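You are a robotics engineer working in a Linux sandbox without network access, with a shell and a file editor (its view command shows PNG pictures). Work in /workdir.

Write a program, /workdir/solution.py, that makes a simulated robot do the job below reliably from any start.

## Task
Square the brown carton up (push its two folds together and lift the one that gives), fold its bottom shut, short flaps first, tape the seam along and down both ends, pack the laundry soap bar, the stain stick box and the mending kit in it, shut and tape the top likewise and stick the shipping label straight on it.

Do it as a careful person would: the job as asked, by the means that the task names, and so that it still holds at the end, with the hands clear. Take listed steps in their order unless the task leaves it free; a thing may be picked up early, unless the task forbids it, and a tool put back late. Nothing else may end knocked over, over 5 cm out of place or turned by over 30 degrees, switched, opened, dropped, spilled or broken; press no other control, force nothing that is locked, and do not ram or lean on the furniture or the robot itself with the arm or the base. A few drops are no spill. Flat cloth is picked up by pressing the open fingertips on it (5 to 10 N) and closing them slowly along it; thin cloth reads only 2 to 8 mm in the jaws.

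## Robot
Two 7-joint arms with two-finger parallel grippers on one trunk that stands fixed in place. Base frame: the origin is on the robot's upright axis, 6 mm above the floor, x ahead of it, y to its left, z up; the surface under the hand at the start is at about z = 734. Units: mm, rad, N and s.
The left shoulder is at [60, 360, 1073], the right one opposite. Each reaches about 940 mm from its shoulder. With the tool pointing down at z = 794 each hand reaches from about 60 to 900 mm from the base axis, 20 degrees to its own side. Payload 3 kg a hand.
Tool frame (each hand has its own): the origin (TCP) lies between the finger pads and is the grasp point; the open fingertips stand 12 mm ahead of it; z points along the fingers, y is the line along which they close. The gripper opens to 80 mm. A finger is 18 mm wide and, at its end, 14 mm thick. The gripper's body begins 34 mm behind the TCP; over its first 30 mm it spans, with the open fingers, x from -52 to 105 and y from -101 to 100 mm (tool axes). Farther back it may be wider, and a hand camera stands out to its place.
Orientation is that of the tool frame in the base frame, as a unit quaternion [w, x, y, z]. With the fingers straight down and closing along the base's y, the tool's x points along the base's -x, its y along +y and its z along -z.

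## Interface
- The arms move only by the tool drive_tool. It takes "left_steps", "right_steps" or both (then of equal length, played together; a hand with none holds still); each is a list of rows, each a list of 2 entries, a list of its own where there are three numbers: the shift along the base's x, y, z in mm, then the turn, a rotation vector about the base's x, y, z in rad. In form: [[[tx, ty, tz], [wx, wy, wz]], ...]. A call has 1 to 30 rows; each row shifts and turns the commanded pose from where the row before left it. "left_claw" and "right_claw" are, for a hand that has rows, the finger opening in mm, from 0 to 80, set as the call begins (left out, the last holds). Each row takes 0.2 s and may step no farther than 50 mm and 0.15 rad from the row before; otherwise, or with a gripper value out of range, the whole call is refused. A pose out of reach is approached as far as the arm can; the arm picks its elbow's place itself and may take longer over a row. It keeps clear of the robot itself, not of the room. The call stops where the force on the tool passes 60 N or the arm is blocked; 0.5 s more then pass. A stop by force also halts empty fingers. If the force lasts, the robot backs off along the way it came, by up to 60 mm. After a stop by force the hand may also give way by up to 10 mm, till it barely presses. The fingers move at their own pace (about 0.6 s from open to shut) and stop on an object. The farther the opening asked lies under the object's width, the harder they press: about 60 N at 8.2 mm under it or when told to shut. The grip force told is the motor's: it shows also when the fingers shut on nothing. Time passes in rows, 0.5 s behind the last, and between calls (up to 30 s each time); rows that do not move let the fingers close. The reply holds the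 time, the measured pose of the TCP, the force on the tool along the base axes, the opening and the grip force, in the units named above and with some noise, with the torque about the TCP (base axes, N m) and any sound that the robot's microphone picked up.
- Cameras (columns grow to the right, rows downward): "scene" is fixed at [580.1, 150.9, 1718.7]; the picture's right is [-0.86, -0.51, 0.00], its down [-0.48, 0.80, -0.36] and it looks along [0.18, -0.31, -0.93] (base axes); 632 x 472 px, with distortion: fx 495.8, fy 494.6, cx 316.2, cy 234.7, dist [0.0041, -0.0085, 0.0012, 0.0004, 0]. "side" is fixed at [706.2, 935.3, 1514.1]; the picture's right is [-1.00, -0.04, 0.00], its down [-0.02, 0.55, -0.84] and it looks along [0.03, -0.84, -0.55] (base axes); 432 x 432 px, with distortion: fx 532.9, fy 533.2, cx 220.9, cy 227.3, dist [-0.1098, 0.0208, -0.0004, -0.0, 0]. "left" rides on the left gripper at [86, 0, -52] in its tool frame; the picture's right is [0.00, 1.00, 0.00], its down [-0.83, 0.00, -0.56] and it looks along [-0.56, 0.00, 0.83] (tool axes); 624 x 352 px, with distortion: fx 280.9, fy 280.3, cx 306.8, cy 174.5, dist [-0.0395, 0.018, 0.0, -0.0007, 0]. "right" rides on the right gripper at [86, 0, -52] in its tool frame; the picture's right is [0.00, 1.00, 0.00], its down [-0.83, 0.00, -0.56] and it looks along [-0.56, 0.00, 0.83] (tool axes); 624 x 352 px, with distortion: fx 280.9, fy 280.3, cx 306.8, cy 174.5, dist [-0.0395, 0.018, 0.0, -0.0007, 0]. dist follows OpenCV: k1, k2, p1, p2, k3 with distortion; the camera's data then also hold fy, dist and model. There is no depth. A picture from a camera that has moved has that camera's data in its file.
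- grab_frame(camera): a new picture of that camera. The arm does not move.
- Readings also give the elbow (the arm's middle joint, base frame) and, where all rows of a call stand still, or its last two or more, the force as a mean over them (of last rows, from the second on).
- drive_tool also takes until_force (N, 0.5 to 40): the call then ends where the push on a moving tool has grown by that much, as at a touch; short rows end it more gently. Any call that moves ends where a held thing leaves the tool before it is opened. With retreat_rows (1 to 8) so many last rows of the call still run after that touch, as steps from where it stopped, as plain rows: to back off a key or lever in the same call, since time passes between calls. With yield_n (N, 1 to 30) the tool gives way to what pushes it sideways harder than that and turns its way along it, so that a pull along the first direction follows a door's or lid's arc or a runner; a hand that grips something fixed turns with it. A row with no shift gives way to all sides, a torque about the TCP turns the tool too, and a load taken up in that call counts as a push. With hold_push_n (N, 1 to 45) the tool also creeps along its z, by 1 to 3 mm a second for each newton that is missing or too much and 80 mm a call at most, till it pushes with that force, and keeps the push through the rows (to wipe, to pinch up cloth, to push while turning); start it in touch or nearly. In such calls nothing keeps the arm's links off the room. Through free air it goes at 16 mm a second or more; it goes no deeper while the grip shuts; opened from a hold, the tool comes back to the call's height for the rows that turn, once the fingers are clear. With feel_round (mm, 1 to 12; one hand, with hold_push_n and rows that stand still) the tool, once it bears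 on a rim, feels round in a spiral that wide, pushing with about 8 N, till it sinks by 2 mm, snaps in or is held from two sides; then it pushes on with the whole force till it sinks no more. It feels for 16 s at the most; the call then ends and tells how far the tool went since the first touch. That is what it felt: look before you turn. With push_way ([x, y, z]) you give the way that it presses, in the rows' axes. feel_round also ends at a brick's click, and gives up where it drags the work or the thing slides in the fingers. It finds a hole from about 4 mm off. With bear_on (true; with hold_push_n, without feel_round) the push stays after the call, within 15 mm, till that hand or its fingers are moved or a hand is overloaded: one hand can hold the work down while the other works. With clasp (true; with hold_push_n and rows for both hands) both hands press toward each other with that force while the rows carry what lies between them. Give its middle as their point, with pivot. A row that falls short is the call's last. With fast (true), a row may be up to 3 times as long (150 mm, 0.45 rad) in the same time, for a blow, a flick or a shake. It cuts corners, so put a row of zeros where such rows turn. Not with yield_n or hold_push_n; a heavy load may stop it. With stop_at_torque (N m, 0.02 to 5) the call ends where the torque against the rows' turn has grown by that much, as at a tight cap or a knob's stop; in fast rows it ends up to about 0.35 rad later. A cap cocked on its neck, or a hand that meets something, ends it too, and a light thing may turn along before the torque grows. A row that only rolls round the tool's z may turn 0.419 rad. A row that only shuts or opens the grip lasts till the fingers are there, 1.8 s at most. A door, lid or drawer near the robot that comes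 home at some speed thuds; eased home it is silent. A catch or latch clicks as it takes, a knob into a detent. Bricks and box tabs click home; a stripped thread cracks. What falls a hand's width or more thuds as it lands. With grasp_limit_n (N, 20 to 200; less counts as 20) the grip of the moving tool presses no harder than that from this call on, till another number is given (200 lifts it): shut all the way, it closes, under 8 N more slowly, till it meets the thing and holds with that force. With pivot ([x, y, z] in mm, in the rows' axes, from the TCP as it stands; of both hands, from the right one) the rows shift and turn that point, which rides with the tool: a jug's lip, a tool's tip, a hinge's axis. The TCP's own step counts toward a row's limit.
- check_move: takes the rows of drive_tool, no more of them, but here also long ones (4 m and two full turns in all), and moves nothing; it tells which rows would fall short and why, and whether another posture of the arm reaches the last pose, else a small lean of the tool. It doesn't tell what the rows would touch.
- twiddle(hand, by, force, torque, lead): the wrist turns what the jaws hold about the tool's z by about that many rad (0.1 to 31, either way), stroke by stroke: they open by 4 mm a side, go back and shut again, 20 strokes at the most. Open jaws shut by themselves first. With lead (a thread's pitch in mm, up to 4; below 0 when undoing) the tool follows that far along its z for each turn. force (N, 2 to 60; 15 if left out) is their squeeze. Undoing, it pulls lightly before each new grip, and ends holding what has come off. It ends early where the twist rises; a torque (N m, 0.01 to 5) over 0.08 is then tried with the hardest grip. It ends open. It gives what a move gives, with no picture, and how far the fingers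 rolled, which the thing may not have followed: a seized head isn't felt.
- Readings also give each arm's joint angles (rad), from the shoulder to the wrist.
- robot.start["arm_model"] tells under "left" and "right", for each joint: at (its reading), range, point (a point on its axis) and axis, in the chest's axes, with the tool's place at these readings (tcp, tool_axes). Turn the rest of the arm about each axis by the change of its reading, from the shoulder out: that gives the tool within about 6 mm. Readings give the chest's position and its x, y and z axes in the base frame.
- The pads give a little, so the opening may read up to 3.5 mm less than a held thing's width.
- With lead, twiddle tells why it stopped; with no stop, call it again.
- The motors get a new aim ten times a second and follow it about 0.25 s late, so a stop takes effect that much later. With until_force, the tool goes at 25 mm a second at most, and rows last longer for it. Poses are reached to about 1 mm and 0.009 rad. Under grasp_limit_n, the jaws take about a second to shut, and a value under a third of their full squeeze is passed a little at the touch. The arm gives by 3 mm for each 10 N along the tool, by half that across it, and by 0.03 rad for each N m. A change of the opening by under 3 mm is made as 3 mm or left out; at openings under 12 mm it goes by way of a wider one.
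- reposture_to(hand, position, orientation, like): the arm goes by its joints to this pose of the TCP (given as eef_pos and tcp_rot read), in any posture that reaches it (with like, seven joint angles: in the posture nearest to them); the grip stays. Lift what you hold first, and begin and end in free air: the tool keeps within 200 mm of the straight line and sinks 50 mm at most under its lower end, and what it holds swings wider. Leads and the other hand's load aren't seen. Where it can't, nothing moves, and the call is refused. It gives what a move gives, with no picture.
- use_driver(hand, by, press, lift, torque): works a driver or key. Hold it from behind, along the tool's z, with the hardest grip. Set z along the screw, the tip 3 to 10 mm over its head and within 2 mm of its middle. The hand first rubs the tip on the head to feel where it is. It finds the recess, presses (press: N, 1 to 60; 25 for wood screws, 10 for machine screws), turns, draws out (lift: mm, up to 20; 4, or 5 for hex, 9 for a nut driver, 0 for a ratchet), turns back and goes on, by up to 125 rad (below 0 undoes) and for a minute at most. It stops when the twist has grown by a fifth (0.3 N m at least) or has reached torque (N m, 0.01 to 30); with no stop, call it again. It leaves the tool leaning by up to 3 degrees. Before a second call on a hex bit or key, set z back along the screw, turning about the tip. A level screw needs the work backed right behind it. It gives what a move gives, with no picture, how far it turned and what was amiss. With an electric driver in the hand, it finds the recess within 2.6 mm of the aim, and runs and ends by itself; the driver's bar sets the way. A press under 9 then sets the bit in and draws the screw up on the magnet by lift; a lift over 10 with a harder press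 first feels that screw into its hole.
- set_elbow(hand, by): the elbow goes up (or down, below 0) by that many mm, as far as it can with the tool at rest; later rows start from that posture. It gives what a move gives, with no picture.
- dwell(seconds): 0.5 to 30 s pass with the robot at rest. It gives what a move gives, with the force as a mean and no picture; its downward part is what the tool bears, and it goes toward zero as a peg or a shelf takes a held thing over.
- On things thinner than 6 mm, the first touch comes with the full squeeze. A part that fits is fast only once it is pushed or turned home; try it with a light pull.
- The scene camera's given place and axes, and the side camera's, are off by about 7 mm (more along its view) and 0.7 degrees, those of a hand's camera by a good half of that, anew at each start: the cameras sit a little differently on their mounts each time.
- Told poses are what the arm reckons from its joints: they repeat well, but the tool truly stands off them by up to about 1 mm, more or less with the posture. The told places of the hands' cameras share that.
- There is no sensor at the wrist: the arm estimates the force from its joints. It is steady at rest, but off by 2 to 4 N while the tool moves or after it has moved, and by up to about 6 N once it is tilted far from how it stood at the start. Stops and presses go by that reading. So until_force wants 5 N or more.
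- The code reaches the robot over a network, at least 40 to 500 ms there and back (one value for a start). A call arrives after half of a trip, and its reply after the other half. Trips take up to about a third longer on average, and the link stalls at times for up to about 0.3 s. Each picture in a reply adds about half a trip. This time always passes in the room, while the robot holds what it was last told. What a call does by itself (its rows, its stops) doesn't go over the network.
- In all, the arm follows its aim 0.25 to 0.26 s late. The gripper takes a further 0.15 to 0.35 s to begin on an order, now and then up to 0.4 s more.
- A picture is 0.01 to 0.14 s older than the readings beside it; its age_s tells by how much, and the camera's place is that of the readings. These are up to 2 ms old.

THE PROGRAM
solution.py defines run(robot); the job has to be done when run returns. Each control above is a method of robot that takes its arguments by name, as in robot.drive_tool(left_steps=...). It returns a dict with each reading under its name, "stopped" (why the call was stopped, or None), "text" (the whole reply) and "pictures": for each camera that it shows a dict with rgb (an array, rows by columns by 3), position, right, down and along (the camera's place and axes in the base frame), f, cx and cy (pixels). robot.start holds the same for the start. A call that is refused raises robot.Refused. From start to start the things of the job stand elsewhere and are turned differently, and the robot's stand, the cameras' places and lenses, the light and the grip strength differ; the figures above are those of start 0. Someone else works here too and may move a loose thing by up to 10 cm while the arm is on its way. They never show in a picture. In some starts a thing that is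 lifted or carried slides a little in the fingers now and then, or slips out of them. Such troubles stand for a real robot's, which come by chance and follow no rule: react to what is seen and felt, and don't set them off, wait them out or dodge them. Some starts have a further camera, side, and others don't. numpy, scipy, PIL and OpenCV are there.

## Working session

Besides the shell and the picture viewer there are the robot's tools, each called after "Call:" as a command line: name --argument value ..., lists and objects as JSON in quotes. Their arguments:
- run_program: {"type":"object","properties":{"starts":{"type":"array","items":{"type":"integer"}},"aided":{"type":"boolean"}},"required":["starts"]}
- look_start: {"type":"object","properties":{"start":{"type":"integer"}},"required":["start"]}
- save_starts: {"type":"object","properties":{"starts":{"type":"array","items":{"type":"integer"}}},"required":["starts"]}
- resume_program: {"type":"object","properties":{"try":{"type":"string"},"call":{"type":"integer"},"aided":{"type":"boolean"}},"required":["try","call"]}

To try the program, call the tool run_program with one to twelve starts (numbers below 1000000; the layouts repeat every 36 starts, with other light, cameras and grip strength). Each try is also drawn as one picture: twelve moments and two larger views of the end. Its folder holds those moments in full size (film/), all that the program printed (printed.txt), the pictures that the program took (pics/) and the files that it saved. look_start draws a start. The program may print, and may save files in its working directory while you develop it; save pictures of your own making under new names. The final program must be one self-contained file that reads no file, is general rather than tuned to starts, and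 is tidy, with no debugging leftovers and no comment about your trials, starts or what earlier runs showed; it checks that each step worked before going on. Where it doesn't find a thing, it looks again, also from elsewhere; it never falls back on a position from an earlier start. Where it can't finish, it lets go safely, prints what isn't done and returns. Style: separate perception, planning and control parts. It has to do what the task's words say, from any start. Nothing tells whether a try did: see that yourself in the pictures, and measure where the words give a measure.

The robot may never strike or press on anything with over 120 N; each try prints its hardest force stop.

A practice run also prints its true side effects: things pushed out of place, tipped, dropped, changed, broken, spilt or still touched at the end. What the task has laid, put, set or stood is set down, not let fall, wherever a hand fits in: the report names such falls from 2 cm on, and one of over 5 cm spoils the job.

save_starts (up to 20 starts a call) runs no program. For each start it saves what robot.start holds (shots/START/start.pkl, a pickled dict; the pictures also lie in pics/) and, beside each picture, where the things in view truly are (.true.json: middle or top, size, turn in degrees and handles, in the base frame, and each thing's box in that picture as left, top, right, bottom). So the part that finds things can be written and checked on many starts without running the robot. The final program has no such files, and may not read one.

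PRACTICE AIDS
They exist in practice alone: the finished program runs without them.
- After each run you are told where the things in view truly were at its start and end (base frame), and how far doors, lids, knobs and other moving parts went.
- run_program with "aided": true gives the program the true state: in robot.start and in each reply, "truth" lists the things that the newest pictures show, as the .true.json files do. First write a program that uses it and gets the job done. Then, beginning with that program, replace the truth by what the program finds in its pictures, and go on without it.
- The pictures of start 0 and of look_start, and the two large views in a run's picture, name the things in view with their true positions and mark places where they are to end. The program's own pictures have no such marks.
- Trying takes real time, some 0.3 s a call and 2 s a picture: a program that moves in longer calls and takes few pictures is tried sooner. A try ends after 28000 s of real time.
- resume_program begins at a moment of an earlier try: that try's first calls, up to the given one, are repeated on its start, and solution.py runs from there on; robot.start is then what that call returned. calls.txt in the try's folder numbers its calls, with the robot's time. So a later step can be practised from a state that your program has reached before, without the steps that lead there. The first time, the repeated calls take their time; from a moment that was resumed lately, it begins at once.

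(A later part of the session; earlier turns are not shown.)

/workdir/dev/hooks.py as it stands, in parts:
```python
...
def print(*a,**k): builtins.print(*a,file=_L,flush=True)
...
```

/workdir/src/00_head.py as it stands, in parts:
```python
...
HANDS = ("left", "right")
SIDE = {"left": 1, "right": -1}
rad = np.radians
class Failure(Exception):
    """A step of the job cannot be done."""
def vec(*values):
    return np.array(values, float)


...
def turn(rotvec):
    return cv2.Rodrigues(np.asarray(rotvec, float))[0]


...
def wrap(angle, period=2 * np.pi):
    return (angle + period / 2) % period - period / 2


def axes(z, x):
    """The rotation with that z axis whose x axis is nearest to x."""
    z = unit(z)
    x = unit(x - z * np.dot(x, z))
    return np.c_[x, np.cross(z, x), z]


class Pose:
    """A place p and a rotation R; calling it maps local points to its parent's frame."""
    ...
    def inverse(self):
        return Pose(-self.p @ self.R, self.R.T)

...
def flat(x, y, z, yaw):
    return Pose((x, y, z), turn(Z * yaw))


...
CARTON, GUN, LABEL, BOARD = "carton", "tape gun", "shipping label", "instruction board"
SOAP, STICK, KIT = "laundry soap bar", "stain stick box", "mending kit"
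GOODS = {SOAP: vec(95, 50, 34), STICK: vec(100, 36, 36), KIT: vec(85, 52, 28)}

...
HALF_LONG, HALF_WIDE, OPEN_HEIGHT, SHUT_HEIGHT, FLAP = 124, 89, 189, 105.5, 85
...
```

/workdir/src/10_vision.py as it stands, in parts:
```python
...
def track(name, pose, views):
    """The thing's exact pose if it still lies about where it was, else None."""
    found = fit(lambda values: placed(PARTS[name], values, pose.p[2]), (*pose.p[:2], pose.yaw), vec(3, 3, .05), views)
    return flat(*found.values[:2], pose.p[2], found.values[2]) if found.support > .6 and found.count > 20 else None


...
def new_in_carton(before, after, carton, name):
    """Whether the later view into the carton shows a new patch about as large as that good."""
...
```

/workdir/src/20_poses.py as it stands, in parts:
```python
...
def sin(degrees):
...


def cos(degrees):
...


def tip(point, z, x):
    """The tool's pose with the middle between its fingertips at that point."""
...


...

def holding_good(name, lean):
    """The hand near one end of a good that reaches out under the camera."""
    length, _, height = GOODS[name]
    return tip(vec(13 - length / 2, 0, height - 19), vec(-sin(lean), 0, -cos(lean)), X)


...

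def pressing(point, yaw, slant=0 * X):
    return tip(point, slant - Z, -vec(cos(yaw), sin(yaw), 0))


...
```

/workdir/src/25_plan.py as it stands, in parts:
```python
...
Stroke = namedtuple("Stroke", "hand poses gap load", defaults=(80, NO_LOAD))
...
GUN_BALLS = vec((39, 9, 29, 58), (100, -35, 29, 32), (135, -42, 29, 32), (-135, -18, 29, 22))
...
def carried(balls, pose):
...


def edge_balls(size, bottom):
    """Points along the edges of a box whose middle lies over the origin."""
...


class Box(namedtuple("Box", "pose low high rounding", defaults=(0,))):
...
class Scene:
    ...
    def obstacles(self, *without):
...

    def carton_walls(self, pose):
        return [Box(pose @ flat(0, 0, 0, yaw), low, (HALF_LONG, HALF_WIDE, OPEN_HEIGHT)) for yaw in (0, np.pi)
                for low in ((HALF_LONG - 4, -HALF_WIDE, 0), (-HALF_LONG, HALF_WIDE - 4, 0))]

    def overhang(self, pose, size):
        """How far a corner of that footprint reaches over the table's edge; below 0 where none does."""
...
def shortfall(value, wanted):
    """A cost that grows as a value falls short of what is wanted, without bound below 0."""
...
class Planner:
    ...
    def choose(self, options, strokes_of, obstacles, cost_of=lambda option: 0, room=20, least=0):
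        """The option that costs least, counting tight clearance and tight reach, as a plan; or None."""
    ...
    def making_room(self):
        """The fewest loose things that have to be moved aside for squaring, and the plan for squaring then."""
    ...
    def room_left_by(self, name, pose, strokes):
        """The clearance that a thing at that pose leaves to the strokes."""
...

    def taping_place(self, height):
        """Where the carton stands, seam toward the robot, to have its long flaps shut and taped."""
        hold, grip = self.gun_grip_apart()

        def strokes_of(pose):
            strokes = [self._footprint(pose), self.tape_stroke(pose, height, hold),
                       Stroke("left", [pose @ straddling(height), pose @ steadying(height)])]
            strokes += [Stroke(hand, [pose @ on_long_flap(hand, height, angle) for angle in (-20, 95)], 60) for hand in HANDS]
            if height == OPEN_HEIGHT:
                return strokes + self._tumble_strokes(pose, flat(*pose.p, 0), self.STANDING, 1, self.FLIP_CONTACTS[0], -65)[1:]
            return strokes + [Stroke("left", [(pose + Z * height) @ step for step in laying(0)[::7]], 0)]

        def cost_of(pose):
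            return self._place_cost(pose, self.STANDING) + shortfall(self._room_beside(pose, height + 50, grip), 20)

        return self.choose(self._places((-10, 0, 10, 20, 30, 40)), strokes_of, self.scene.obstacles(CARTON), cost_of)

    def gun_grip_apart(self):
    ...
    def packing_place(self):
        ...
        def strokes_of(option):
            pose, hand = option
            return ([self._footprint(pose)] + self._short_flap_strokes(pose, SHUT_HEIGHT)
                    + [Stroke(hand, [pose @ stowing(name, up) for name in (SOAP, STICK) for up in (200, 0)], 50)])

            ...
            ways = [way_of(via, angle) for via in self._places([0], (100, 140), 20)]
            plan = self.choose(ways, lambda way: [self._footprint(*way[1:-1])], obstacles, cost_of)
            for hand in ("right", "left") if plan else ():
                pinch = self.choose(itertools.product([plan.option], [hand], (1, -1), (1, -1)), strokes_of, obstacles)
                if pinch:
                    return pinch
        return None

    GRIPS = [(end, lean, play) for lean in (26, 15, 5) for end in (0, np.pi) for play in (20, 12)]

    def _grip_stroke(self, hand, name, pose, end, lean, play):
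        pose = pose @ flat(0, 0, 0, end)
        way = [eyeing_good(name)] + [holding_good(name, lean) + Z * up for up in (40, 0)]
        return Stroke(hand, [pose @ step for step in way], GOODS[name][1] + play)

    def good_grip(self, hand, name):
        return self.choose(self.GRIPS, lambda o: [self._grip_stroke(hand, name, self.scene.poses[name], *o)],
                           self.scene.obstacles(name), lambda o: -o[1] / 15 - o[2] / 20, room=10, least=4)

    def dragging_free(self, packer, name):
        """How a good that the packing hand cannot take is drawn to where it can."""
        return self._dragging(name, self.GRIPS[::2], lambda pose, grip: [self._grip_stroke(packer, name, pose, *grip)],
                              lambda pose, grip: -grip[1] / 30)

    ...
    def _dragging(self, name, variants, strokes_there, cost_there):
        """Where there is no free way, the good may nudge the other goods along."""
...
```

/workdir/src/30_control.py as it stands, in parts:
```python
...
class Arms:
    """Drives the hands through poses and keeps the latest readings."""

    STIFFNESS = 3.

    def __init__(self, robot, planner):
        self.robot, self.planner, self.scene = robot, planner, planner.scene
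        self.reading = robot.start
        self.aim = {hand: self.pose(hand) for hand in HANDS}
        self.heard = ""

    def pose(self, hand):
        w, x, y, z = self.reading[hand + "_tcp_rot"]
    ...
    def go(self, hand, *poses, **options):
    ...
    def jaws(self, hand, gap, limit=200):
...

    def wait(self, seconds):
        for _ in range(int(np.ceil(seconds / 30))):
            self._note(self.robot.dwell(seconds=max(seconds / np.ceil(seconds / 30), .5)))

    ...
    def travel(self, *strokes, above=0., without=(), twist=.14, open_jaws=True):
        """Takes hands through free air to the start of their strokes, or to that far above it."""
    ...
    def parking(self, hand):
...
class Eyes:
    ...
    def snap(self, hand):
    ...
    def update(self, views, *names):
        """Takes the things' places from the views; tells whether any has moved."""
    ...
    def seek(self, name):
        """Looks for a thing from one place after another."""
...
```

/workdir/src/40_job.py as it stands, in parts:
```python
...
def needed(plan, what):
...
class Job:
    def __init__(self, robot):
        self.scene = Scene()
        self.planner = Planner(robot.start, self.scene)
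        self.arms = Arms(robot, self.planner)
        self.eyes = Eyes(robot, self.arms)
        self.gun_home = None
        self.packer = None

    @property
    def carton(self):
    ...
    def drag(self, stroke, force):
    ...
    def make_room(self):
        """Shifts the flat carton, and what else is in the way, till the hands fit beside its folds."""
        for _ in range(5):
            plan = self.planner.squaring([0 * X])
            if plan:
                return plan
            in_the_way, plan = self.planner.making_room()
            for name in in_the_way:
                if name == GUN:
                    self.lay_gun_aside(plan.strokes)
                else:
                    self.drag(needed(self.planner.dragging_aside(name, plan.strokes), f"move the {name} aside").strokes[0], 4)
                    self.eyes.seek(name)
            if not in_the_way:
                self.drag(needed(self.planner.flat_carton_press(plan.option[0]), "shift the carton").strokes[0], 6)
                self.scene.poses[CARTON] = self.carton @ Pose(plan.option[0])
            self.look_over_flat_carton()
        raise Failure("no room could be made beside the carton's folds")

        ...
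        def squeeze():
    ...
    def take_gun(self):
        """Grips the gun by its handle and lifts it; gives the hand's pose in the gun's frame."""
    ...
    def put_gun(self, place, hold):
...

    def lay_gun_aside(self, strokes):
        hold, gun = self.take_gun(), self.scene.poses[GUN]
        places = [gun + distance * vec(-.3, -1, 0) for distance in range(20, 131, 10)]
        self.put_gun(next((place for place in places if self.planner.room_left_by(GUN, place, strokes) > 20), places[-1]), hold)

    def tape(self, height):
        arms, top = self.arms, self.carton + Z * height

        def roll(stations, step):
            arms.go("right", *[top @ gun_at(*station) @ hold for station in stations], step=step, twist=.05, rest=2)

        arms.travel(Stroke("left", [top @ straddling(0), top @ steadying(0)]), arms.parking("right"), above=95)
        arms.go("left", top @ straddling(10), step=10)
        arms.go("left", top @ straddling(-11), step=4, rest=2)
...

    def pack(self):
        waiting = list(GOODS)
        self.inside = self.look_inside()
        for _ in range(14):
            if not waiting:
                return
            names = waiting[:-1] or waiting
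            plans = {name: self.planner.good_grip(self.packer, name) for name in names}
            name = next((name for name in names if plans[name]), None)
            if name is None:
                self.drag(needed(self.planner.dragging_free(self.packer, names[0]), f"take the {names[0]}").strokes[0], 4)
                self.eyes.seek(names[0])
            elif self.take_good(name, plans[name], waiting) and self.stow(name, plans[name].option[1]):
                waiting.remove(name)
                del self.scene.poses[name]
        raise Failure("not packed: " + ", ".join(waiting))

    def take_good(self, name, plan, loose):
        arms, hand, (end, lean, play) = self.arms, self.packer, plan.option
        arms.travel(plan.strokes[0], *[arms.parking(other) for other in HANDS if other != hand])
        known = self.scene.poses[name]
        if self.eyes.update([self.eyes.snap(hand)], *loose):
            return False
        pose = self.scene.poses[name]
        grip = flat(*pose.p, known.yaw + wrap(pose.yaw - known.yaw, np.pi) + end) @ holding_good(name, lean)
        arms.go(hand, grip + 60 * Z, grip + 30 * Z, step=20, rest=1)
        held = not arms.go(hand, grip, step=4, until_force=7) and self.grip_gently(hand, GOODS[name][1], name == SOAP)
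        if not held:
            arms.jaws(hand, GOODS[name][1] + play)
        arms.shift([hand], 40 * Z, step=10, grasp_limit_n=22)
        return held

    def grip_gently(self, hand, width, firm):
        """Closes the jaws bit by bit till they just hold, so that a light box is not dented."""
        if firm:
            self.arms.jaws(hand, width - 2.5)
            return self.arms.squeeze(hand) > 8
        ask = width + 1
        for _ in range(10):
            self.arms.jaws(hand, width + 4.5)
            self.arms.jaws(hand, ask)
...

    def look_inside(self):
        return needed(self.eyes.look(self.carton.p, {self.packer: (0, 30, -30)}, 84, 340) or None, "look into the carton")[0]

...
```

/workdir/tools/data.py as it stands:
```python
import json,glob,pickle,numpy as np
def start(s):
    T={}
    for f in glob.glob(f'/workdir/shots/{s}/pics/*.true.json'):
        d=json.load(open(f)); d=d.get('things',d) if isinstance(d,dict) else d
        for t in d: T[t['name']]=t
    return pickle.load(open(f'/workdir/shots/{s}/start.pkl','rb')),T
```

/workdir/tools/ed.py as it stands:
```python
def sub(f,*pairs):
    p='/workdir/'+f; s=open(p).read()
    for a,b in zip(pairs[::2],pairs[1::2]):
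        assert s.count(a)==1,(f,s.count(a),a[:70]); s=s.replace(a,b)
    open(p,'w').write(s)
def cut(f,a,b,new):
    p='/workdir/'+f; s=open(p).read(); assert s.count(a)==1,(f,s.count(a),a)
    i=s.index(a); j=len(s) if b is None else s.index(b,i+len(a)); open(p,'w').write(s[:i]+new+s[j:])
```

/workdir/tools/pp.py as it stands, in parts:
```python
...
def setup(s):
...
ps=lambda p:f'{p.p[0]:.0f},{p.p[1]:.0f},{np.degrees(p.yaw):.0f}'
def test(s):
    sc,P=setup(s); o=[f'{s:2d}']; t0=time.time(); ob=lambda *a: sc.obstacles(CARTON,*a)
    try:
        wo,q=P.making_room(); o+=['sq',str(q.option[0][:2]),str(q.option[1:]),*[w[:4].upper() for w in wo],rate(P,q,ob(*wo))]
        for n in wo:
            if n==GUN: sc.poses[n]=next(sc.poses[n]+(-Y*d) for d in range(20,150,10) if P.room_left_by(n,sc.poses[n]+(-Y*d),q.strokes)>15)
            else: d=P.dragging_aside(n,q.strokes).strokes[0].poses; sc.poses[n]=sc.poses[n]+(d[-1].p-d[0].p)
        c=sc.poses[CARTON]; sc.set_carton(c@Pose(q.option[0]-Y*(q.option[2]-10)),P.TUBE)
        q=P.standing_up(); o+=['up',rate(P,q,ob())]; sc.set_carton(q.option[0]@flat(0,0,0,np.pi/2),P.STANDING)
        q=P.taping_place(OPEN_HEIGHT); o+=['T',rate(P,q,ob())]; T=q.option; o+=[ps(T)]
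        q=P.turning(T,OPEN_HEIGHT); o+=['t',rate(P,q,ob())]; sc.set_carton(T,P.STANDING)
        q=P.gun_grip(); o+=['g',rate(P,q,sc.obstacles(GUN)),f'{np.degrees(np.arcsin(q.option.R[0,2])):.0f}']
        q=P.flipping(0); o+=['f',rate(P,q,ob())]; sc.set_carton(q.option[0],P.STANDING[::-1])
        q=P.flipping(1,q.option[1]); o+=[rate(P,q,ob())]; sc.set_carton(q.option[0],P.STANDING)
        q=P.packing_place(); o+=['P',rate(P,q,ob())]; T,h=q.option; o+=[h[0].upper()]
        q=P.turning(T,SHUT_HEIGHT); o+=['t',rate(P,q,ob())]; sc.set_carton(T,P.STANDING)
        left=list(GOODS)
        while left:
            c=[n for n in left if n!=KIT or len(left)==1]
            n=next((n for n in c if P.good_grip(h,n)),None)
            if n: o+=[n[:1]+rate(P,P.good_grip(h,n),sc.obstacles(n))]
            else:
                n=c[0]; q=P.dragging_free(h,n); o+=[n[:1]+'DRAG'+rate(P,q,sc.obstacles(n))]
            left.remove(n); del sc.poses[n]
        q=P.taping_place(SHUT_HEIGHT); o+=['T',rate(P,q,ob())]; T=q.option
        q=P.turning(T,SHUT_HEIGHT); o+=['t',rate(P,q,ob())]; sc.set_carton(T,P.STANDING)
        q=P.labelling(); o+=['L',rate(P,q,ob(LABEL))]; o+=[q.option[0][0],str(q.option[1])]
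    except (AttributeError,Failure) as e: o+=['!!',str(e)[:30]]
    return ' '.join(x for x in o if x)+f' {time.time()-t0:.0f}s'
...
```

```bash
cd /workdir && cp -r src /tmp/src_ctx5 && PYTHONPATH=tools python3 - <<'EOF'
from ed import *
cut('src/20_poses.py','def holding_good(','def pressing(','''STOW_LEAN = 20


def holding_good(name, lean):
    """The hand on a good that reaches out under the camera, as near its middle as the carton's wall allows."""
    length, _, height = GOODS[name]
    tilt = STOW_LEAN - lean
    overhang, depth = (22, 0) if name == SOAP else ((35 - (height - 5) * sin(tilt)) / cos(tilt), 5)
    return Pose((overhang - length / 2, 0, height - depth), axes(vec(-sin(lean), 0, -cos(lean)), X))


def eyeing_good(name):
    """The hand over a good, turned as for the grip and tilted so that its camera looks down on it."""
    return tip(vec(-45, 0, GOODS[name][2] + 90), vec(sin(20), 0, -cos(20)), X)


def slot_for(name, count, hand):
    """Where the hand lets a good go after count others: x, z and its roll. The third lies on the other two."""
    side, first = SIDE[hand], {STICK: (26, 41, 20), SOAP: (22, 45, 15)}
    x, z, roll = first[name] if count == 0 else (-16, 58, 0) if count == 1 else (0, 68, 0)
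    return side * x, z, side * roll


def stowing(slot):
    """The hand's way down into the open carton, leaning toward its camera so that it fits between the long walls."""
    x, z, roll = slot
    rotation, middle = turn(-Y * rad(roll)) @ axes(vec(0, sin(STOW_LEAN), -cos(STOW_LEAN)), -Y), 65 * sin(roll)
    way = [(middle, 38, 265), (middle, 38, 205), (middle, 48, 187), (middle, 48, 130), (x, 48, 88), (x, 48, z)]
    return [Pose(point, rotation) for point in way]


''')
sub('src/25_plan.py','''    def carton_walls(self, pose):
        return [Box(pose @ flat(0, 0, 0, yaw), low, (HALF_LONG, HALF_WIDE, OPEN_HEIGHT)) for yaw in (0, np.pi)
                for low in ((HALF_LONG - 4, -HALF_WIDE, 0), (-HALF_LONG, HALF_WIDE - 4, 0))]

''','',
'''+ [Stroke(hand, [pose @ stowing(name, up) for name in (SOAP, STICK) for up in (200, 0)], 50)])''',
'''+ [Stroke(hand, [pose @ step for count in (0, 1) for step in stowing(slot_for(STICK, count, hand))[::5]], 50)])''',
'''    GRIPS = [(end, lean, play) for lean in (26, 15, 5) for end in (0, np.pi) for play in (20, 12)]
''','''    # How a good is gripped: from which end, at what lean of the hand, and with how much play in the jaws.
    GRIPS = {name: [(end, lean, play) for lean in leans for end in (0, np.pi) for play in (20, 12)]
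             for name, leans in ((SOAP, (20, 12, 4)), (STICK, (20,)), (KIT, (20, 12, 6)))}
''',
'self.choose(self.GRIPS, lambda o: [self._grip','self.choose(self.GRIPS[name], lambda o: [self._grip',
'self._dragging(name, self.GRIPS[::2],','self._dragging(name, self.GRIPS[name][::2],')
sub('src/00_head.py','GOODS = {SOAP: vec(95, 50, 34), STICK: vec(100, 36, 36), KIT: vec(85, 52, 28)}','GOODS = {STICK: vec(100, 36, 36), SOAP: vec(95, 50, 34), KIT: vec(85, 52, 28)}')
sub('src/30_control.py','''    STIFFNESS = 3.
''','''    STIFFNESS, PAD_STIFFNESS = 3., 2.4
''','''    def wait(self, seconds):''','''    def felt_width(self, hand, width, wide):
        """Closes the jaws from wide, a millimetre farther each time, and gives the width at which they touch."""
        for gap in (width + 2, width + 1, width):
            self.jaws(hand, gap + .4)
            force = self.squeeze(hand)
            self.jaws(hand, wide)
            if force > .4:
                return gap + force / self.PAD_STIFFNESS
        return width

    def open_in_step(self, hand, wide, gap):
        """Short moves of the jaws are whole millimetres: opens them to about wide so that they can stop at that gap."""
        for _ in range(10):
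            if abs(wrap(self.gap(hand) - gap, 1)) < .19:
                return
            for opening in (76, 14, wide):
                self.jaws(hand, opening)

    def wait(self, seconds):''')
cut('src/40_job.py','    def pack(self):','    def look_inside(self):','''    def pack(self):
        waiting = list(GOODS)
        self.inside = self.look_inside()
        for _ in range(20):
            names = waiting[:-1] or waiting
            plans = {name: self.planner.good_grip(self.packer, name) for name in names}
            name = next((name for name in names if plans[name]), None)
            if name is None:
                self.drag(needed(self.planner.dragging_free(self.packer, names[0]), f"take the {names[0]}").strokes[0], 4)
                self.eyes.seek(names[0])
            elif self.take_good(name, plans[name], waiting) and self.stow(name, plans[name].option[1], len(GOODS) - len(waiting)):
                waiting.remove(name)
                del self.scene.poses[name]
            if not waiting:
                return
        raise Failure("not packed: " + ", ".join(waiting))

    def take_good(self, name, plan, loose):
        arms, hand, (end, lean, play) = self.arms, self.packer, plan.option
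        arms.travel(plan.strokes[0]._replace(gap=80), *[arms.parking(other) for other in HANDS if other != hand])
        known = self.scene.poses[name]
        if self.eyes.update([self.eyes.snap(hand)], *loose):
            return False
        pose, width = self.scene.poses[name], GOODS[name][1]
        grip = flat(*pose.p, known.yaw + wrap(pose.yaw - known.yaw, np.pi) + end) @ holding_good(name, lean)

        def straddle():
            arms.go(hand, grip + 65 * Z, grip + 24 * Z, step=20, rest=1, jaws={hand: width + play})
            if arms.go(hand, grip, step=4, until_force=7):
                return False
            return track(name, pose, [self.eyes.snap(hand)]) or True

        def holds(ask, least):
            arms.jaws(hand, ask)
            if arms.squeeze(hand) >= least:
                arms.go(hand, grip + 12 * Z, step=4, rest=10)
                if arms.squeeze(hand) >= .75 * least:
                    return True
                arms.go(hand, grip + Z, step=4)
            arms.jaws(hand, width + play)
            return False

        held = False
        if straddle():
            if name == SOAP:
                held = holds(width - 2.5, 8)
            else:
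                felt = arms.felt_width(hand, width, width + play)
                for least in (1.7, 1.7, 1.5, 1.3):
                    arms.go(hand, grip + 65 * Z, step=20)
                    arms.open_in_step(hand, width + play, felt - .7)
                    held = straddle() and holds(felt - .4, least)
                    if held:
                        break
        arms.go(hand, grip + 45 * Z, step=10)
        self.eyes.snap(hand)
        return held

    def stow(self, name, lean, count):
        hand, size = self.packer, GOODS[name]
        way = [self.carton @ pose for pose in stowing(slot_for(name, count, hand))]
        load = carried(edge_balls(size, 0), holding_good(name, lean).inverse())
        self.arms.travel(Stroke(hand, way, size[1], load), without=[name], twist=.11, open_jaws=False)
        self.eyes.snap(hand)
        self.arms.go(hand, *way[:-1], step=10, rest=1)
        self.arms.go(hand, way[-1], step=3, until_force=7)
        self.eyes.snap(hand)
        self.arms.jaws(hand, size[1] + 7)
        self.arms.go(hand, *way[-2:1:-1], way[2] + 60 * Z, step=12)
        before, self.inside = self.inside, self.look_inside()
        return new_in_carton(before, self.inside, self.carton, name) > .4

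''')
sub('src/40_job.py','''        self.packer = None
''','''        self.packer = None
        self.inside = None
''')
EOF
OMP_NUM_THREADS=1 timeout 560 python3 tools/pp.py 2>&1 | sed 's/ sq.* P / P /' 
```

```text
 0 P R t l sDRAG mDRAG T t L l 30 12s
 1 P R t l s mDRAG T t L l 30 14s
 2 P R t s l mDRAG T t L l 15 11s
 3 P R t s l[.11 10] mDRAG T [.17 118] t L l 0 12s
 4 P R t s l mDRAG T t L l 15 12s
 5 P R t s l mDRAG T t L l 0 13s
 6 P L t s lDRAG mDRAG T t L l 15 12s
 7 P R t s l m T t L l 0 9s
 8 P R t s l mDRAG T t L l 15 12s
 9 P R t sDRAG[1.01 1] l mDRAG T t L l 15 23s
10 P R t sDRAG lDRAG m T t L l 0 14s
11 P R t s l mDRAG T t L l 15 14s
12 P R t s[.62 8] l mDRAG T t L [.17 44] l 0 14s
13 P R t s l mDRAG T t L l 0 16s
14 P R t s l mDRAG T t L l 0 15s
15 P R t s l[.80 8] mDRAG T t L l 15 13s
16 P R t l sDRAG mDRAG T t L l 0 14s
17 P R t s l mDRAG T t L l 0 16s
18 P R t s l mDRAG T t L l 0 16s
19 P L t s lDRAG mDRAG T t L l 15 16s
20 P R t s[.78 5] l mDRAG T t L l 15 15s
21 P R t s[.88 7] l mDRAG T t L l 0 16s
22 P R t s[.82 4] l mDRAG T t L l 0 16s
23 P L t s l[.07 15] mDRAG[-1.00 8] T t L l 15 13s
24 P R t s l mDRAG T t L l 0 13s
```

```bash
cd /workdir && pkill -f pp.py; cat dev/why.py; python3 - <<'EOF'
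import pickle,numpy as np
L=pickle.load(open('dev/layouts.pkl','rb'))
for s in (0,2,5,6,7,9,23,25):
    l=L[s]; f=lambda v:f'{v[0]:.0f},{v[1]:.0f},{np.degrees(v[3]):.0f}'
    print(s,'C',f(l['carton']),'G',f(l['gun']),'L',f(l['label']),'B',f(l['board']),*[n[:3]+' '+f(v) for n,v in l['goods'].items()])
EOF
ls runs/038_start5 | head -30; ls runs/038_start5/film
```

```text
_choose=Planner.choose
def choose_why(self,options,strokes_of,obstacles,cost_of=lambda o:0,**kw):
    options=list(options); r=_choose(self,options,strokes_of,obstacles,cost_of,**kw)
    if (r is None and WHY) or WHY>1:
        import sys
        ok=[o for o in options if np.isfinite(cost_of(o))] if r is None else [r.option]
        print('   WHY',sys._getframe(1).f_code.co_name,len(ok),'of',len(options))
        if ok:
            ok=ok[::max(1,len(ok)//300)]; S=[strokes_of(o) for o in ok]; cols=[]; Q=[]
            for same in zip(*S):
                s=same[0]; p,R=stacked([x.poses for x in same]); ro=self._hand_room(s,p,R,obstacles); m=np.ones(len(p)); w=np.full(ro.shape,99.); q=None
                if s.hand: q,m=self.arms[s.hand].follow(p,R); w=self._room(self.arms[s.hand].wrist_balls(q),56,obstacles)
                cols.append((ro,m,w,q,s.hand))
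            k=np.argmax(np.min([np.minimum(np.minimum(c[0].min(1),c[2].min(1))/20,c[1]/.4) for c in cols],0))
            for ro,m,w,q,h in cols:
                t=''
                if h:
                    a=self.arms[h]; sl=np.minimum(q[k]-a.low-(0,0,0,.25,0,0,0),a.high-q[k]); i,j=np.unravel_index(sl.argmin(),sl.shape); t=f'slack {m[k]:.2f} pose{i} j{j+1} q={np.round(q[k,i],2)} wrist {w[k].min():.0f}@{w[k].argmin()}'
                print(f'      {h} room {ro[k].min():.0f}@{ro[k].argmin()}',t)
    return r
Planner.choose=choose_why
0 C 716,-137,-5 G 756,-549,15 L 893,109,-14 B 1022,-244,-14 lau 659,50,-174 sta 668,144,12 men 778,85,-120
2 C 602,-132,6 G 752,-485,3 L 728,148,-10 B 881,-98,-1 lau 576,73,175 sta 439,116,-74 men 608,188,-167
5 C 677,-107,3 G 736,-534,13 L 794,155,3 B 958,-206,4 lau 543,58,34 sta 539,174,-4 men 695,101,112
6 C 725,-70,-4 G 717,-507,6 L 873,175,-4 B 1009,-218,-4 lau 719,110,167 sta 627,218,-135 men 769,202,-94
7 C 540,-236,3 G 603,-591,5 L 791,-1,7 B 851,-354,9 lau 470,-1,158 sta 527,77,177 men 616,-24,-24
9 C 779,-244,-8 G 776,-686,25 L 837,18,-5 B 1026,-272,2 lau 642,-48,124 sta 631,48,-7 men 745,-24,-82
23 C 722,-30,1 G 871,-404,-10 L 902,270,0 B 1060,-104,4 lau 685,180,99 sta 727,282,25 men 770,171,-107
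25 C 630,7,5 G 675,-357,30 L 766,282,23 B 930,-36,6 lau 494,198,176 sta 582,287,175 men 612,192,-120
calls.txt
film
film.png
log.txt
pics
printed.txt
solution.py
state3.pkl
state4.pkl
state5.pkl
state6.pkl
state7.pkl
v078.pkl
v078.png
v079.pkl
v079.png
v089.pkl
v089.png
v090.pkl
v090.png
v100.pkl
v100.png
v101.pkl
v101.png
v108.pkl
v108.png
v111.pkl
v111.png
v116.pkl
v116.png
00_189s.png
01_213s.png
02_250s.png
03_287s.png
04_325s.png
05_386s.png
06_429s.png
07_507s.png
08_563s.png
09_625s.png
10_732s.png
11_793s.png
```

View /workdir/start0/pics/000_scene.png

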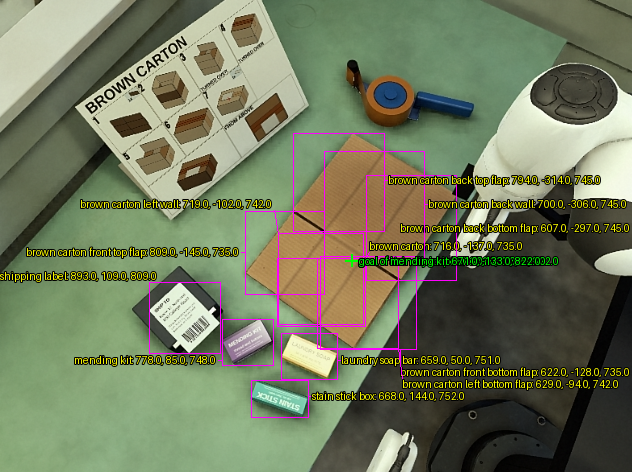

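```bash
cd /workdir && (OMP_NUM_THREADS=1 timeout 200 python3 tools/pp.py 25 26 27 28 29 30 31 32 33 34 35 2>&1 | tail -20)
```

```text
(no output)
```

```bash
cd /workdir && pkill -f pp.py; cat > /tmp/t25.py <<'EOF'
import sys,faulthandler; faulthandler.dump_traceback_later(60,exit=True)
sys.argv=['x']; __name__='m'
exec(open('/workdir/tools/pp.py').read())
print(test(25))
EOF
OMP_NUM_THREADS=1 python3 /tmp/t25.py 2>&1 | tail -20; free -m; ps aux --sort=-%cpu | head -4 | cut -c1-150
```

```text
Traceback (most recent call last):
  File "/tmp/t25.py", line 4, in <module>
    print(test(25))
          ~~~~^^^^
  File "<string>", line 25, in test
StopIteration
               total        used        free      shared  buff/cache   available
Mem:            3984         319        3565          13         321        3665
Swap:              0           0           0
USER       PID %CPU %MEM    VSZ   RSS TTY      STAT START   TIME COMMAND
root      6629  0.3  0.0      0     0 ?        I    10:09   0:00 [kdamond.0]
root         1  0.2  0.3  66176 13692 ?        S<Ll 06:50   0:33 /process_api --firecracker-init --addr 0.0.0.0:2024 --max-ws-buffer-size 32768 --bloc
```

```bash
cd /workdir && cat > /tmp/t25.py <<'EOF'
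import sys
__name__='m'
exec(open('/workdir/tools/pp.py').read())
for s in (25,30,34):
    sc,P=setup(s); wo,q=P.making_room(); print(s,wo,q.option, ps(sc.poses[GUN]), ps(sc.poses[CARTON]))
    if GUN in wo: print([round(P.room_left_by(GUN,sc.poses[GUN]+d*vec(-.3,-1,0),q.strokes)) for d in range(0,240,20)])
EOF
OMP_NUM_THREADS=1 python3 /tmp/t25.py 2>&1 | tail -20
```

```text
25 ('tape gun',) (array([ 40., -40.,   0.]), 0, 100) 675,-357,30 630,7,5
[-36, -36, -30, -20, -12, -12, -4, -3, 11, 30, 37, 39]
30 () (array([-40., -10.,   0.]), 0, 100) 777,-578,9 711,-152,-2
34 () (array([-100.,  -30.,    0.]), 12, 160) 808,-472,7 663,-71,16
```

```bash
cd /workdir && PYTHONPATH=tools python3 - <<'EOF'
from ed import *
sub('src/25_plan.py','''    def taping_place(self, height):''','''    def gun_aside(self, strokes):
        """Where the gun can lie, within reach, without hindering the strokes."""
        gun, hold = self.scene.poses[GUN], self.gun_grip_apart()[0]
        places = [flat(*gun.p + (x, y, 0), yaw) for x in range(-100, 41, 20) for y in range(-260, -19, 20) for yaw in (0, gun.yaw)]

        def cost_of(place):
            return (np.linalg.norm(place.p - gun.p) / 200 + shortfall(self.room_left_by(GUN, place, strokes) - 10, 25)
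                    + shortfall(-self.scene.overhang(place, (180, 120)), 20))

        return self.choose(places, lambda place: [Stroke("right", [place @ hold], 56, carried(GUN_BALLS, hold.inverse()))],
                           self.scene.obstacles(GUN), cost_of)

    def taping_place(self, height):''')
cut('src/40_job.py','    def lay_gun_aside(self','    def tape(self','')
sub('src/40_job.py','''                    self.lay_gun_aside(plan.strokes)
''','''                    self.put_gun(needed(self.planner.gun_aside(plan.strokes), "lay the tape gun aside").option, self.take_gun())
''')
sub('tools/pp.py','sc.poses[n]=next(sc.poses[n]+(-Y*d) for d in range(20,150,10) if P.room_left_by(n,sc.poses[n]+(-Y*d),q.strokes)>15)','sc.poses[n]=P.gun_aside(q.strokes).option')
EOF
OMP_NUM_THREADS=1 timeout 400 python3 tools/pp.py 25 26 27 28 29 30 31 32 33 34 35 2>&1 | sed 's/ up.* P / P /'; ./build from=038:7
```

```text
25 sq [ 40. -40.] (0, 100) TAPE P L t s[.41 9] l m T t L l 0 19s
26 sq [0. 0.] (0, 100) P L t s l mDRAG T t L l 15 15s
27 sq [-40. -30.] (0, 100) P R t l sDRAG mDRAG T t L l 0 18s
28 sq [-40. -40.] (0, 100) P R t l sDRAG mDRAG T t L l 15 18s
29 sq [-40. -30.] (0, 100) P R t s l mDRAG T t L l 0 17s
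30 sq [-40. -10.] (0, 100) P R t s[.13 27] lDRAG[.46 4] mDRAG T t L l 0 18s
31 sq [-60.   0.] (0, 100) P R t s l mDRAG T t L l 0 13s
32 sq [-40.  20.] (12, 100) P L t s l m T t L l 0 14s
33 sq [ 20. -20.] (0, 130) P R t s l mDRAG T t L l 0 13s
34 sq [-100.  -30.] (12, 160) P R t s[.62 8] l mDRAG T t L l 0 15s
35 sq [-60. -40.] (0, 100) P R t s l mDRAG T t L l 0 16s
resume 038_start5 call 168
```

Call:
resume_program --try "038_start5" --call 168 --aided true

```text
start 5: the program ran to its end; ended at 928 s after 219 calls; force stops 0; side effects: none; picture: runs/048_start5/film.png
truly, at the start (base frame, mm): brown carton middle [677.0, -107.0, 746.0], turned -87.0 degrees; laundry soap bar middle [543.0, 58.0, 761.0], turned 34.0 degrees; brown carton inside top [633.0, -109.0, 832.0], turned -87.0 degrees; stain stick box middle [539.0, 174.0, 762.0], turned -4.0 degrees; mending kit middle [695.0, 101.0, 758.0], turned 112.0 degrees; shipping label middle [794.0, 155.0, 819.0], turned -87.0 degrees; brown carton back bottom flap middle [592.0, -281.0, 755.0], turned to 0.0 degrees (shut 90.0, open 0.0); brown carton right bottom flap middle [598.0, -316.0, 749.0], turned to -0.0 degrees (shut 90.0, open 0.0); brown carton back wall middle [686.0, -276.0, 755.0], turned to 178.0 degrees (shut 90.0, open 0.0); brown carton front bottom flap middle [583.0, -111.0, 746.0], turned to 0.0 degrees (shut 90.0, open 0.0); brown carton left bottom flap middle [586.0, -76.0, 752.0], turned to 0.0 degrees (shut 90.0, open 0.0); brown carton right wall middle [687.0, -312.0, 749.0], turned to 2.0 degrees (shut 90.0, open 0.0); brown carton left wall middle [675.0, -71.0, 752.0], turned to 2.0 degrees (shut 90.0, open 0.0); brown carton back top flap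 middle [779.0, -272.0, 755.0], turned to 0.0 degrees (shut 90.0, open 0.0); label feeder middle [820.0, 156.0, 781.0], turned -87.0 degrees; brown carton right top flap middle [777.0, -307.0, 749.0], turned to -0.0 degrees (shut 90.0, open 0.0)
truly, at the end (base frame, mm): brown carton middle [670.0, -91.0, 796.0], turned 0.0 degrees; laundry soap bar middle [656.0, -198.0, 766.0], turned 92.0 degrees; stain stick box middle [704.0, -211.0, 768.0], turned 91.0 degrees; shipping label middle [673.0, -135.0, 849.0], turned -90.0 degrees; brown carton right top flap middle [751.0, -179.0, 842.0], turned to 91.3 degrees (shut 90.0, open 0.0); brown carton front top flap middle [670.0, -134.0, 847.0], turned to 90.3 degrees (shut 90.0, open 0.0); brown carton back top flap middle [674.0, -222.0, 847.0], turned to 90.2 degrees (shut 90.0, open 0.0); brown carton right wall middle [794.0, -178.0, 796.0], turned to 88.4 degrees (shut 90.0, open 0.0); brown carton left top flap middle [593.0, -177.0, 843.0], turned to 90.0 degrees (shut 90.0, open 0.0); brown carton back wall middle [674.0, -265.0, 796.0], turned to 91.6 degrees (shut 90.0, open 0.0); brown carton back bottom flap middle [674.0, -222.0, 746.0], turned to 90.0 degrees (shut 90.0, open 0.0); brown carton left bottom flap middle [593.0, -177.0, 749.0], turned to 89.7 degrees (shut 90.0, open 0.0); brown carton left wall middle [550.0, -178.0, 796.0], turned to 88.4 degrees (shut 90.0, open 0.0); leaflet middle [1060.0, -173.0, 876.0], turned -87.0 degrees; label feeder middle [820.0, 156.0, 781.0], turned -87.0 degrees; blue tape gun middle [726.0, -543.0, 773.0], turned 13.0 degrees
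truly, parts that move: brown carton back bottom flap turns from 90 (shut) to 0 (open) degrees: 0 at the start, 0 to 90.2 on the way, 90 at the end; brown carton right bottom flap turns from 90 (shut) to 0 (open) degrees: -0 at the start, -0 to 89.9 on the way, 89.7 at the end; brown carton back wall turns from 90 (shut) to 0 (open) degrees: 178 at the start, 91.5 to 178 on the way, 91.6 at the end; brown carton front bottom flap turns from 90 (shut) to 0 (open) degrees: 0 at the start, 0 to 90.2 on the way, 90 at the end; brown carton left bottom flap turns from 90 (shut) to 0 (open) degrees: 0 at the start, 0 to 89.9 on the way, 89.7 at the end; brown carton right wall turns from 90 (shut) to 0 (open) degrees: 2 at the start, 2 to 88.5 on the way, 88.4 at the end; brown carton left wall turns from 90 (shut) to 0 (open) degrees: 2 at the start, 2 to 88.5 on the way, 88.4 at the end; brown carton back top flap turns from 90 (shut) to 0 (open) degrees: 0 at the start, -0.2 to 90.3 on the way, 90.2 at the end
FAILED step 11 call 387: Stopped a hand fell short of its goal sim 928s real 586s
```

```bash
cd /workdir && cat lg; grep -v "jaws<open_in_step\|jaws<felt" runs/048_start5/log.txt | sed 's/ q[-0-9.,]*//g; s/leafl:[^ ]* //; s/feede:[^ ]* //; s/tape:[^ ]* //; s/label:[^ ]* //; s/ bb=.* rb=90//' | cut -c1-170 | sed -n 1,125p
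```

```text
#!/bin/bash
# lg [run] [from-regex] [to-regex] : compact log
r=${1:-$(./last)}; [ -d "$r" ] || r=$(ls -d runs/$1* | head -1)
sed -n "/${2:-STEP}/,/${3:-^ZZZ}/p" $r/log.txt | sed -E 's/ g(79\.[89]|80\.[01])//g; s/<[a-z_]+ +\|/ |/' | { [ -n "$Q" ] && cat || sed -E 's/ q[-0-9.,]+//g'; } | { [ -n "$G" ] && cat || sed -E 's/ (soap|stick|kit|label|feede|tape):[^ ]*//g'; } | cut -c1-${W:-170} | grep -v "^  File\|^    [ ~^]*$\|^AIM\|^Traceback\|^    [a-z]" | head -${N:-60}
=== STEP 7 pack the goods call 168 real 0s cpu 0s
[169] 451s travel<look  |r 662,-209,993 F-0,-2,0 g79.9
[170] 452s travel<look  |r 662,-209,993 F0,-1,-0 g79.9
[171] snap<look PIC right carto:731,-206,796/-90/t90 soap:543,58,761/34 stick:539,174,762/-4 kit:695,101,758/112 bb=90 fb=90 lb=90 bw=92 lw=88 rw=88
     good_grip right stain stick box -> (0 20 20) 
     good_grip right laundry soap bar -> (0 20 20) 
[172] 458s travel<take_good  |l 381,461,1074 F0,-1,-1 g79.9 |r 493,178,978 F0,-2,-0 g79.9
[173] 460s travel<take_good  |l 381,461,1074 F0,-2,-0 g79.9 |r 492,178,878 F-1,0,0 g79.9
[174] snap<take_good PIC right carto:731,-206,796/-90/t90 soap:543,58,761/34 stick:539,174,762/-4 kit:695,101,758/112 bb=90 lb=90 bw=92 lw=88
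     track stain stick box -> 539.1,175.0,-3.6 
     track laundry soap bar -> 543.4,58.4,33.8 
[175] 463s straddle<take_good  |r 527,177,796 F0,-1,1 g56.0
[176] 464s straddle<take_good  |r 527,177,772 F-0,-1,3 g56.0
[177] snap<straddle PIC right carto:731,-206,796/-90/t90 soap:543,58,761/34 stick:539,174,762/-4 kit:695,101,758/112 bb=90 fb=90 lb=90 bw=92 lw=88
     track stain stick box -> 539.3,174.8,-3.2 
[184] 476s take_good<pack  |r 528,177,837 F-0,-0,0 g56.2
[185] 478s straddle<take_good  |r 527,178,796 F0,-1,0 g56.2
[186] 479s straddle<take_good  |r 527,177,772 F0,-2,2 g56.2
[187] snap<straddle PIC right carto:731,-206,796/-90/t90 soap:543,58,761/34 stick:539,176,762/-4 kit:695,101,758/112 bb=90 fb=90 lb=90 bw=92 lw=88
     track stain stick box -> 539.5,177.0,-3.2 
[188] 481s jaws<holds  |r 527,177,772 F0,-2,1 g35.8/4.0
[189] 484s holds<take_good  |r 528,177,784 F0,-2,-2 g35.8/4.0
[190] 486s take_good<pack  |r 528,177,817 F-1,-1,-2 g35.8/3.5
[191] snap<take_good PIC right carto:731,-206,796/-90/t90 soap:543,58,761/34 stick:539,176,807/-4 kit:695,101,758/112 bb=90 fb=90 lb=90 bw=92 lw=88
[192] 491s travel<stow  |r 609,-229,1017 F-1,-2,-2 g35.8/3.7
[193] 492s travel<stow  |r 610,-230,1006 F0,-2,-1 g35.8/4.0
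[194] snap<stow PIC right carto:731,-206,796/-90/t90 soap:543,58,761/34 stick:622,-234,996/0/t20 kit:695,101,758/112 bw=92 lw=88 rw=88
[195] 498s stow<pack  |r 600,-234,829 F-0,-2,-1 g35.8/4.2
[196] 501s stow<pack  |r 600,-235,783 F-0,-2,-1 g35.8/3.9
[197] snap<stow PIC right carto:731,-206,796/-90/t90 soap:543,58,761/34 stick:612,-238,773/0/t20 kit:695,101,758/112 bw=92 lw=88 rw=88
[198] 503s jaws<stow  |r 600,-235,783 F-0,-2,-0 g42.8
[199] 508s stow<pack  |r 599,-231,989 F0,-2,-1 g42.8
[200] 513s travel<look  |r 664,-209,1014 F-0,-2,1 g79.9
[201] 514s travel<look  |r 664,-210,993 F-0,-1,1 g79.9
[202] snap<look PIC right carto:730,-205,796/-90/t90 soap:543,58,761/34 stick:611,-240,769/0/t11 kit:695,101,758/112 bw=92 lw=88 rw=88
     new_in_carton stain stick box -> 0.95 
     good_grip right laundry soap bar -> (0 20 20) 
[203] 521s travel<take_good  |l 381,461,1074 F0,-2,-2 g79.9 |r 514,22,1002 F0,-2,-0 g79.9
[204] 522s travel<take_good  |l 381,461,1074 F0,-2,-2 g79.9 |r 508,30,1002 F1,-1,1 g79.9
[205] 524s travel<take_good  |l 381,461,1074 F0,-2,-1 g79.9 |r 508,30,877 F0,-0,2 g79.9
[206] snap<take_good PIC right carto:730,-205,796/-90/t90 soap:543,58,761/34 stick:611,-240,769/0/t11 kit:695,101,758/112 bw=92 lw=88
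     track laundry soap bar -> 542.1,58.8,33.6 
[207] 527s straddle<take_good  |r 527,44,799 F0,-1,2 g69.8
[208] 528s straddle<take_good  |r 527,44,775 F1,-1,3 g69.8
[209] snap<straddle PIC right carto:730,-205,796/-90/t90 soap:564,113,761/34 stick:611,-240,769/0/t11 kit:695,101,758/112 bw=92 lw=88
     track laundry soap bar -> None 
[210] 530s jaws<holds  |r 527,44,776 F1,-1,3 g47.9
[211] 532s jaws<holds  |r 527,44,776 F1,-1,3 g69.8
[212] 534s take_good<pack  |r 527,44,820 F1,-1,-0 g69.8
[213] snap<take_good PIC right carto:730,-205,796/-90/t90 soap:564,113,761/34 stick:611,-240,769/0/t11 kit:695,101,758/112 bw=92 lw=88
     good_grip right laundry soap bar -> (0 20 20) 
[214] 537s travel<take_good  |l 381,461,1074 F-1,-1,0 g79.9 |r 507,31,877 F-0,-0,-1 g79.9
[215] 538s travel<take_good  |l 381,461,1074 F-1,-1,0 g79.9 |r 508,31,877 F-0,-0,-0 g79.9
[216] snap<take_good PIC right carto:730,-205,796/-90/t90 soap:564,113,761/34 stick:611,-240,769/0/t11 kit:695,101,758/112 bw=92 lw=88
     track laundry soap bar -> None 
     find laundry soap bar -> 563.1,114.5,33.8 
     good_grip right laundry soap bar -> (0 20 20) 
[217] 539s travel<take_good  |l 381,460,1074 F-1,-1,-0 g79.9 |r 528,86,877 F0,-2,0 g79.9
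[218] 540s travel<take_good  |l 381,461,1074 F-1,-1,-0 g79.9 |r 528,86,877 F0,-2,0 g79.9
[219] snap<take_good PIC right carto:730,-205,796/-90/t90 soap:564,113,761/34 stick:611,-240,769/0/t11 kit:695,101,758/112 bw=92 lw=88
     track laundry soap bar -> 563.3,114.2,33.8 
[220] 543s straddle<take_good  |r 547,99,800 F-0,0,1 g69.8
[221] 545s straddle<take_good  |r 547,100,775 F1,-2,0 g69.8
[222] snap<straddle PIC right carto:730,-205,796/-90/t90 soap:564,113,761/34 stick:611,-240,769/0/t11 kit:695,101,758/112 bw=92 lw=88
     track laundry soap bar -> None 
[223] 547s jaws<holds  |r 548,99,775 F0,-2,0 g49.9/20.7
[224] 550s holds<take_good  |r 548,99,787 F-0,-1,-2 g49.9/21.0
[225] 551s take_good<pack  |r 547,99,820 F-0,-2,-1 g49.9/20.5
[226] snap<take_good PIC right carto:730,-205,796/-90/t90 soap:565,112,806/35 stick:611,-240,769/0/t11 kit:695,101,758/112 bw=92 lw=88
[227] 555s travel<stow  |r 611,-210,1020 F0,0,-1 g49.9/21.1
[228] 556s travel<stow  |r 611,-210,1006 F-0,-2,-0 g49.9/20.4
[229] snap<stow PIC right carto:730,-205,796/-90/t90 soap:633,-209,992/2 stick:611,-240,769/0/t11 kit:695,101,758/112 bw=92 lw=88 rw=88
[230] 561s stow<pack  |r 601,-194,829 F-1,-2,2 g49.9/20.6
[231] 564s stow<pack  |r 602,-195,800 F-1,-1,1 g49.9/20.7
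[232] snap<stow PIC right carto:730,-206,796/-90/t90 soap:624,-194,786/2 stick:611,-241,768/0/t11 kit:695,101,758/112 bw=92 lw=88 rw=88
[233] 565s jaws<stow  |r 602,-194,799 F-0,-1,3 g56.9
[234] 569s stow<pack  |r 602,-210,988 F2,-1,-1 g56.9
[235] 575s travel<look  |r 664,-210,1013 F1,-1,2 g79.7
[236] 576s travel<look  |r 664,-210,993 F-0,-1,2 g79.7
[237] snap<look PIC right carto:730,-209,796/-90/t90 soap:624,-196,766/2/t5 stick:611,-245,769/0/t11 kit:695,101,758/112 bb=90 fb=90 lb=90 bw=92 lw=88 rw=88
     new_in_carton laundry soap bar -> 0.96 
     good_grip right mending kit -> None 
[238] 583s travel<drag  |l 694,104,824 F0,-1,-1 g13.9 |r 386,-599,1111 F-1,-2,2 g79.7
[239] 585s travel<drag  |l 694,102,824 F1,-0,-1 g13.9 |r 384,-601,1111 F0,-1,2 g79.7
[240] 587s drag<pack  |l 694,102,787 F-1,-2,-1 g13.9
[241] 588s press<drag  |l 694,102,786 F-1,-2,-1 g13.9
[242] 589s press<drag  |l 694,102,784 F-2,-1,-1 g13.9
[243] 590s press<drag  |l 694,102,784 F-1,-1,1 g13.9
[244] 592s press<drag  |l 694,102,784 F-2,-1,3 g13.9
[245] 593s press<drag  |l 694,102,784 F-2,-1,5 g13.9/0.5
[246] 595s drag<pack  |l 607,125,784 F2,1,7 g13.9
[247] 596s drag<pack  |l 606,125,841 F2,-1,-1 g13.9
[248] 597s travel<park  |r 385,-601,1071 F0,-1,2 g79.7
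[249] 598s travel<park  |r 385,-600,1071 F0,-1,1 g79.7
[250] 602s travel<look  |l 652,102,982 F1,-1,-2 g79.7
[251] 603s travel<look  |l 652,102,983 F0,-0,-2 g79.7
[252] snap<look PIC left carto:730,-209,796/-90/t90 soap:624,-196,766/2/t5 stick:611,-245,769/0/t11 kit:607,124,758/112 bb=90 fb=90 lb=90 bw=92 lw=88
     find mending kit -> 605.5,123.7,111.7 
     good_grip right mending kit -> (3.14 6 20) 
[253] 608s travel<take_good  |l 379,460,1075 F0,-1,-2 g79.7 |r 592,169,970 F-1,-2,-0 g79.7
[254] 610s travel<take_good  |l 379,460,1075 F-0,-1,-2 g79.7 |r 593,170,871 F1,0,0 g79.7
[255] snap<take_good PIC right carto:730,-209,796/-90/t90 soap:624,-196,766/2/t5 stick:611,-245,769/0/t11 kit:607,124,758/112 bb=90 fb=90 lb=90 bw=92 lw=88
     track mending kit -> 608.4,124.7,112.3 
[256] 612s straddle<take_good  |r 609,136,789 F-0,-2,2 g71.8
[257] 614s straddle<take_good  |r 609,136,765 F-1,-1,1 g71.8
[258] snap<straddle PIC right carto:730,-209,796/-90/t90 soap:624,-196,766/2/t5 stick:611,-245,769/0/t11 kit:607,124,758/112 bw=92 lw=88
     track mending kit -> 608.1,124.3,111.8 
[265] 625s take_good<pack  |r 609,136,829 F1,-2,1 g71.8
[269] 632s straddle<take_good  |r 609,136,788 F0,-2,0 g72.4
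[270] 634s straddle<take_good  |r 609,137,764 F-0,-2,1 g72.4
[271] snap<straddle PIC right carto:730,-209,796/-90/t90 soap:624,-196,766/2/t5 stick:611,-245,769/0/t11 kit:613,126,758/111 bw=92 lw=88
     track mending kit -> None 
[272] 636s jaws<holds  |r 609,136,764 F-0,-2,1 g52.0/4.5
[273] 639s holds<take_good  |r 609,136,776 F0,-2,-1 g52.0/3.9
[274] 641s take_good<pack  |r 609,137,809 F-0,-2,-2 g52.0/3.9
[275] snap<take_good PIC right carto:730,-209,796/-90/t90 soap:624,-196,766/2/t5 stick:611,-245,769/0/t11 kit:613,126,802/111 bw=92 lw=88
[276] 645s travel<stow  |r 611,-209,1010 F-1,-2,0 g52.0/4.5
[277] 647s _reposture<travel repost |r 606,-209,1012 F-0,-2,-0 g52.0/4.3
[278] 648s travel<stow  |r 606,-210,1009 F1,-1,2 g52.0/4.4
[279] snap<stow PIC right carto:730,-209,796/-90/t90 soap:624,-196,766/2/t5 stick:611,-245,769/0/t11 kit:616,-210,1000/179/t14 bw=92 lw=88 rw=88
[280] 654s stow<pack  |r 596,-210,832 F1,-1,1 g52.0/4.2
[281] 656s stow<pack  |r 597,-210,812 F0,-1,3 g52.0/3.3
[282] snap<stow PIC right carto:730,-209,796/-90/t90 soap:624,-196,766/2/t5 stick:611,-245,769/0/t11 kit:607,-210,804/-179/t6 bw=92 lw=88 rw=88
[283] 657s jaws<stow  |r 597,-210,812 F-0,-1,3 g59.0
[284] 661s stow<pack  |r 596,-210,992 F0,-2,-1 g59.0
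```

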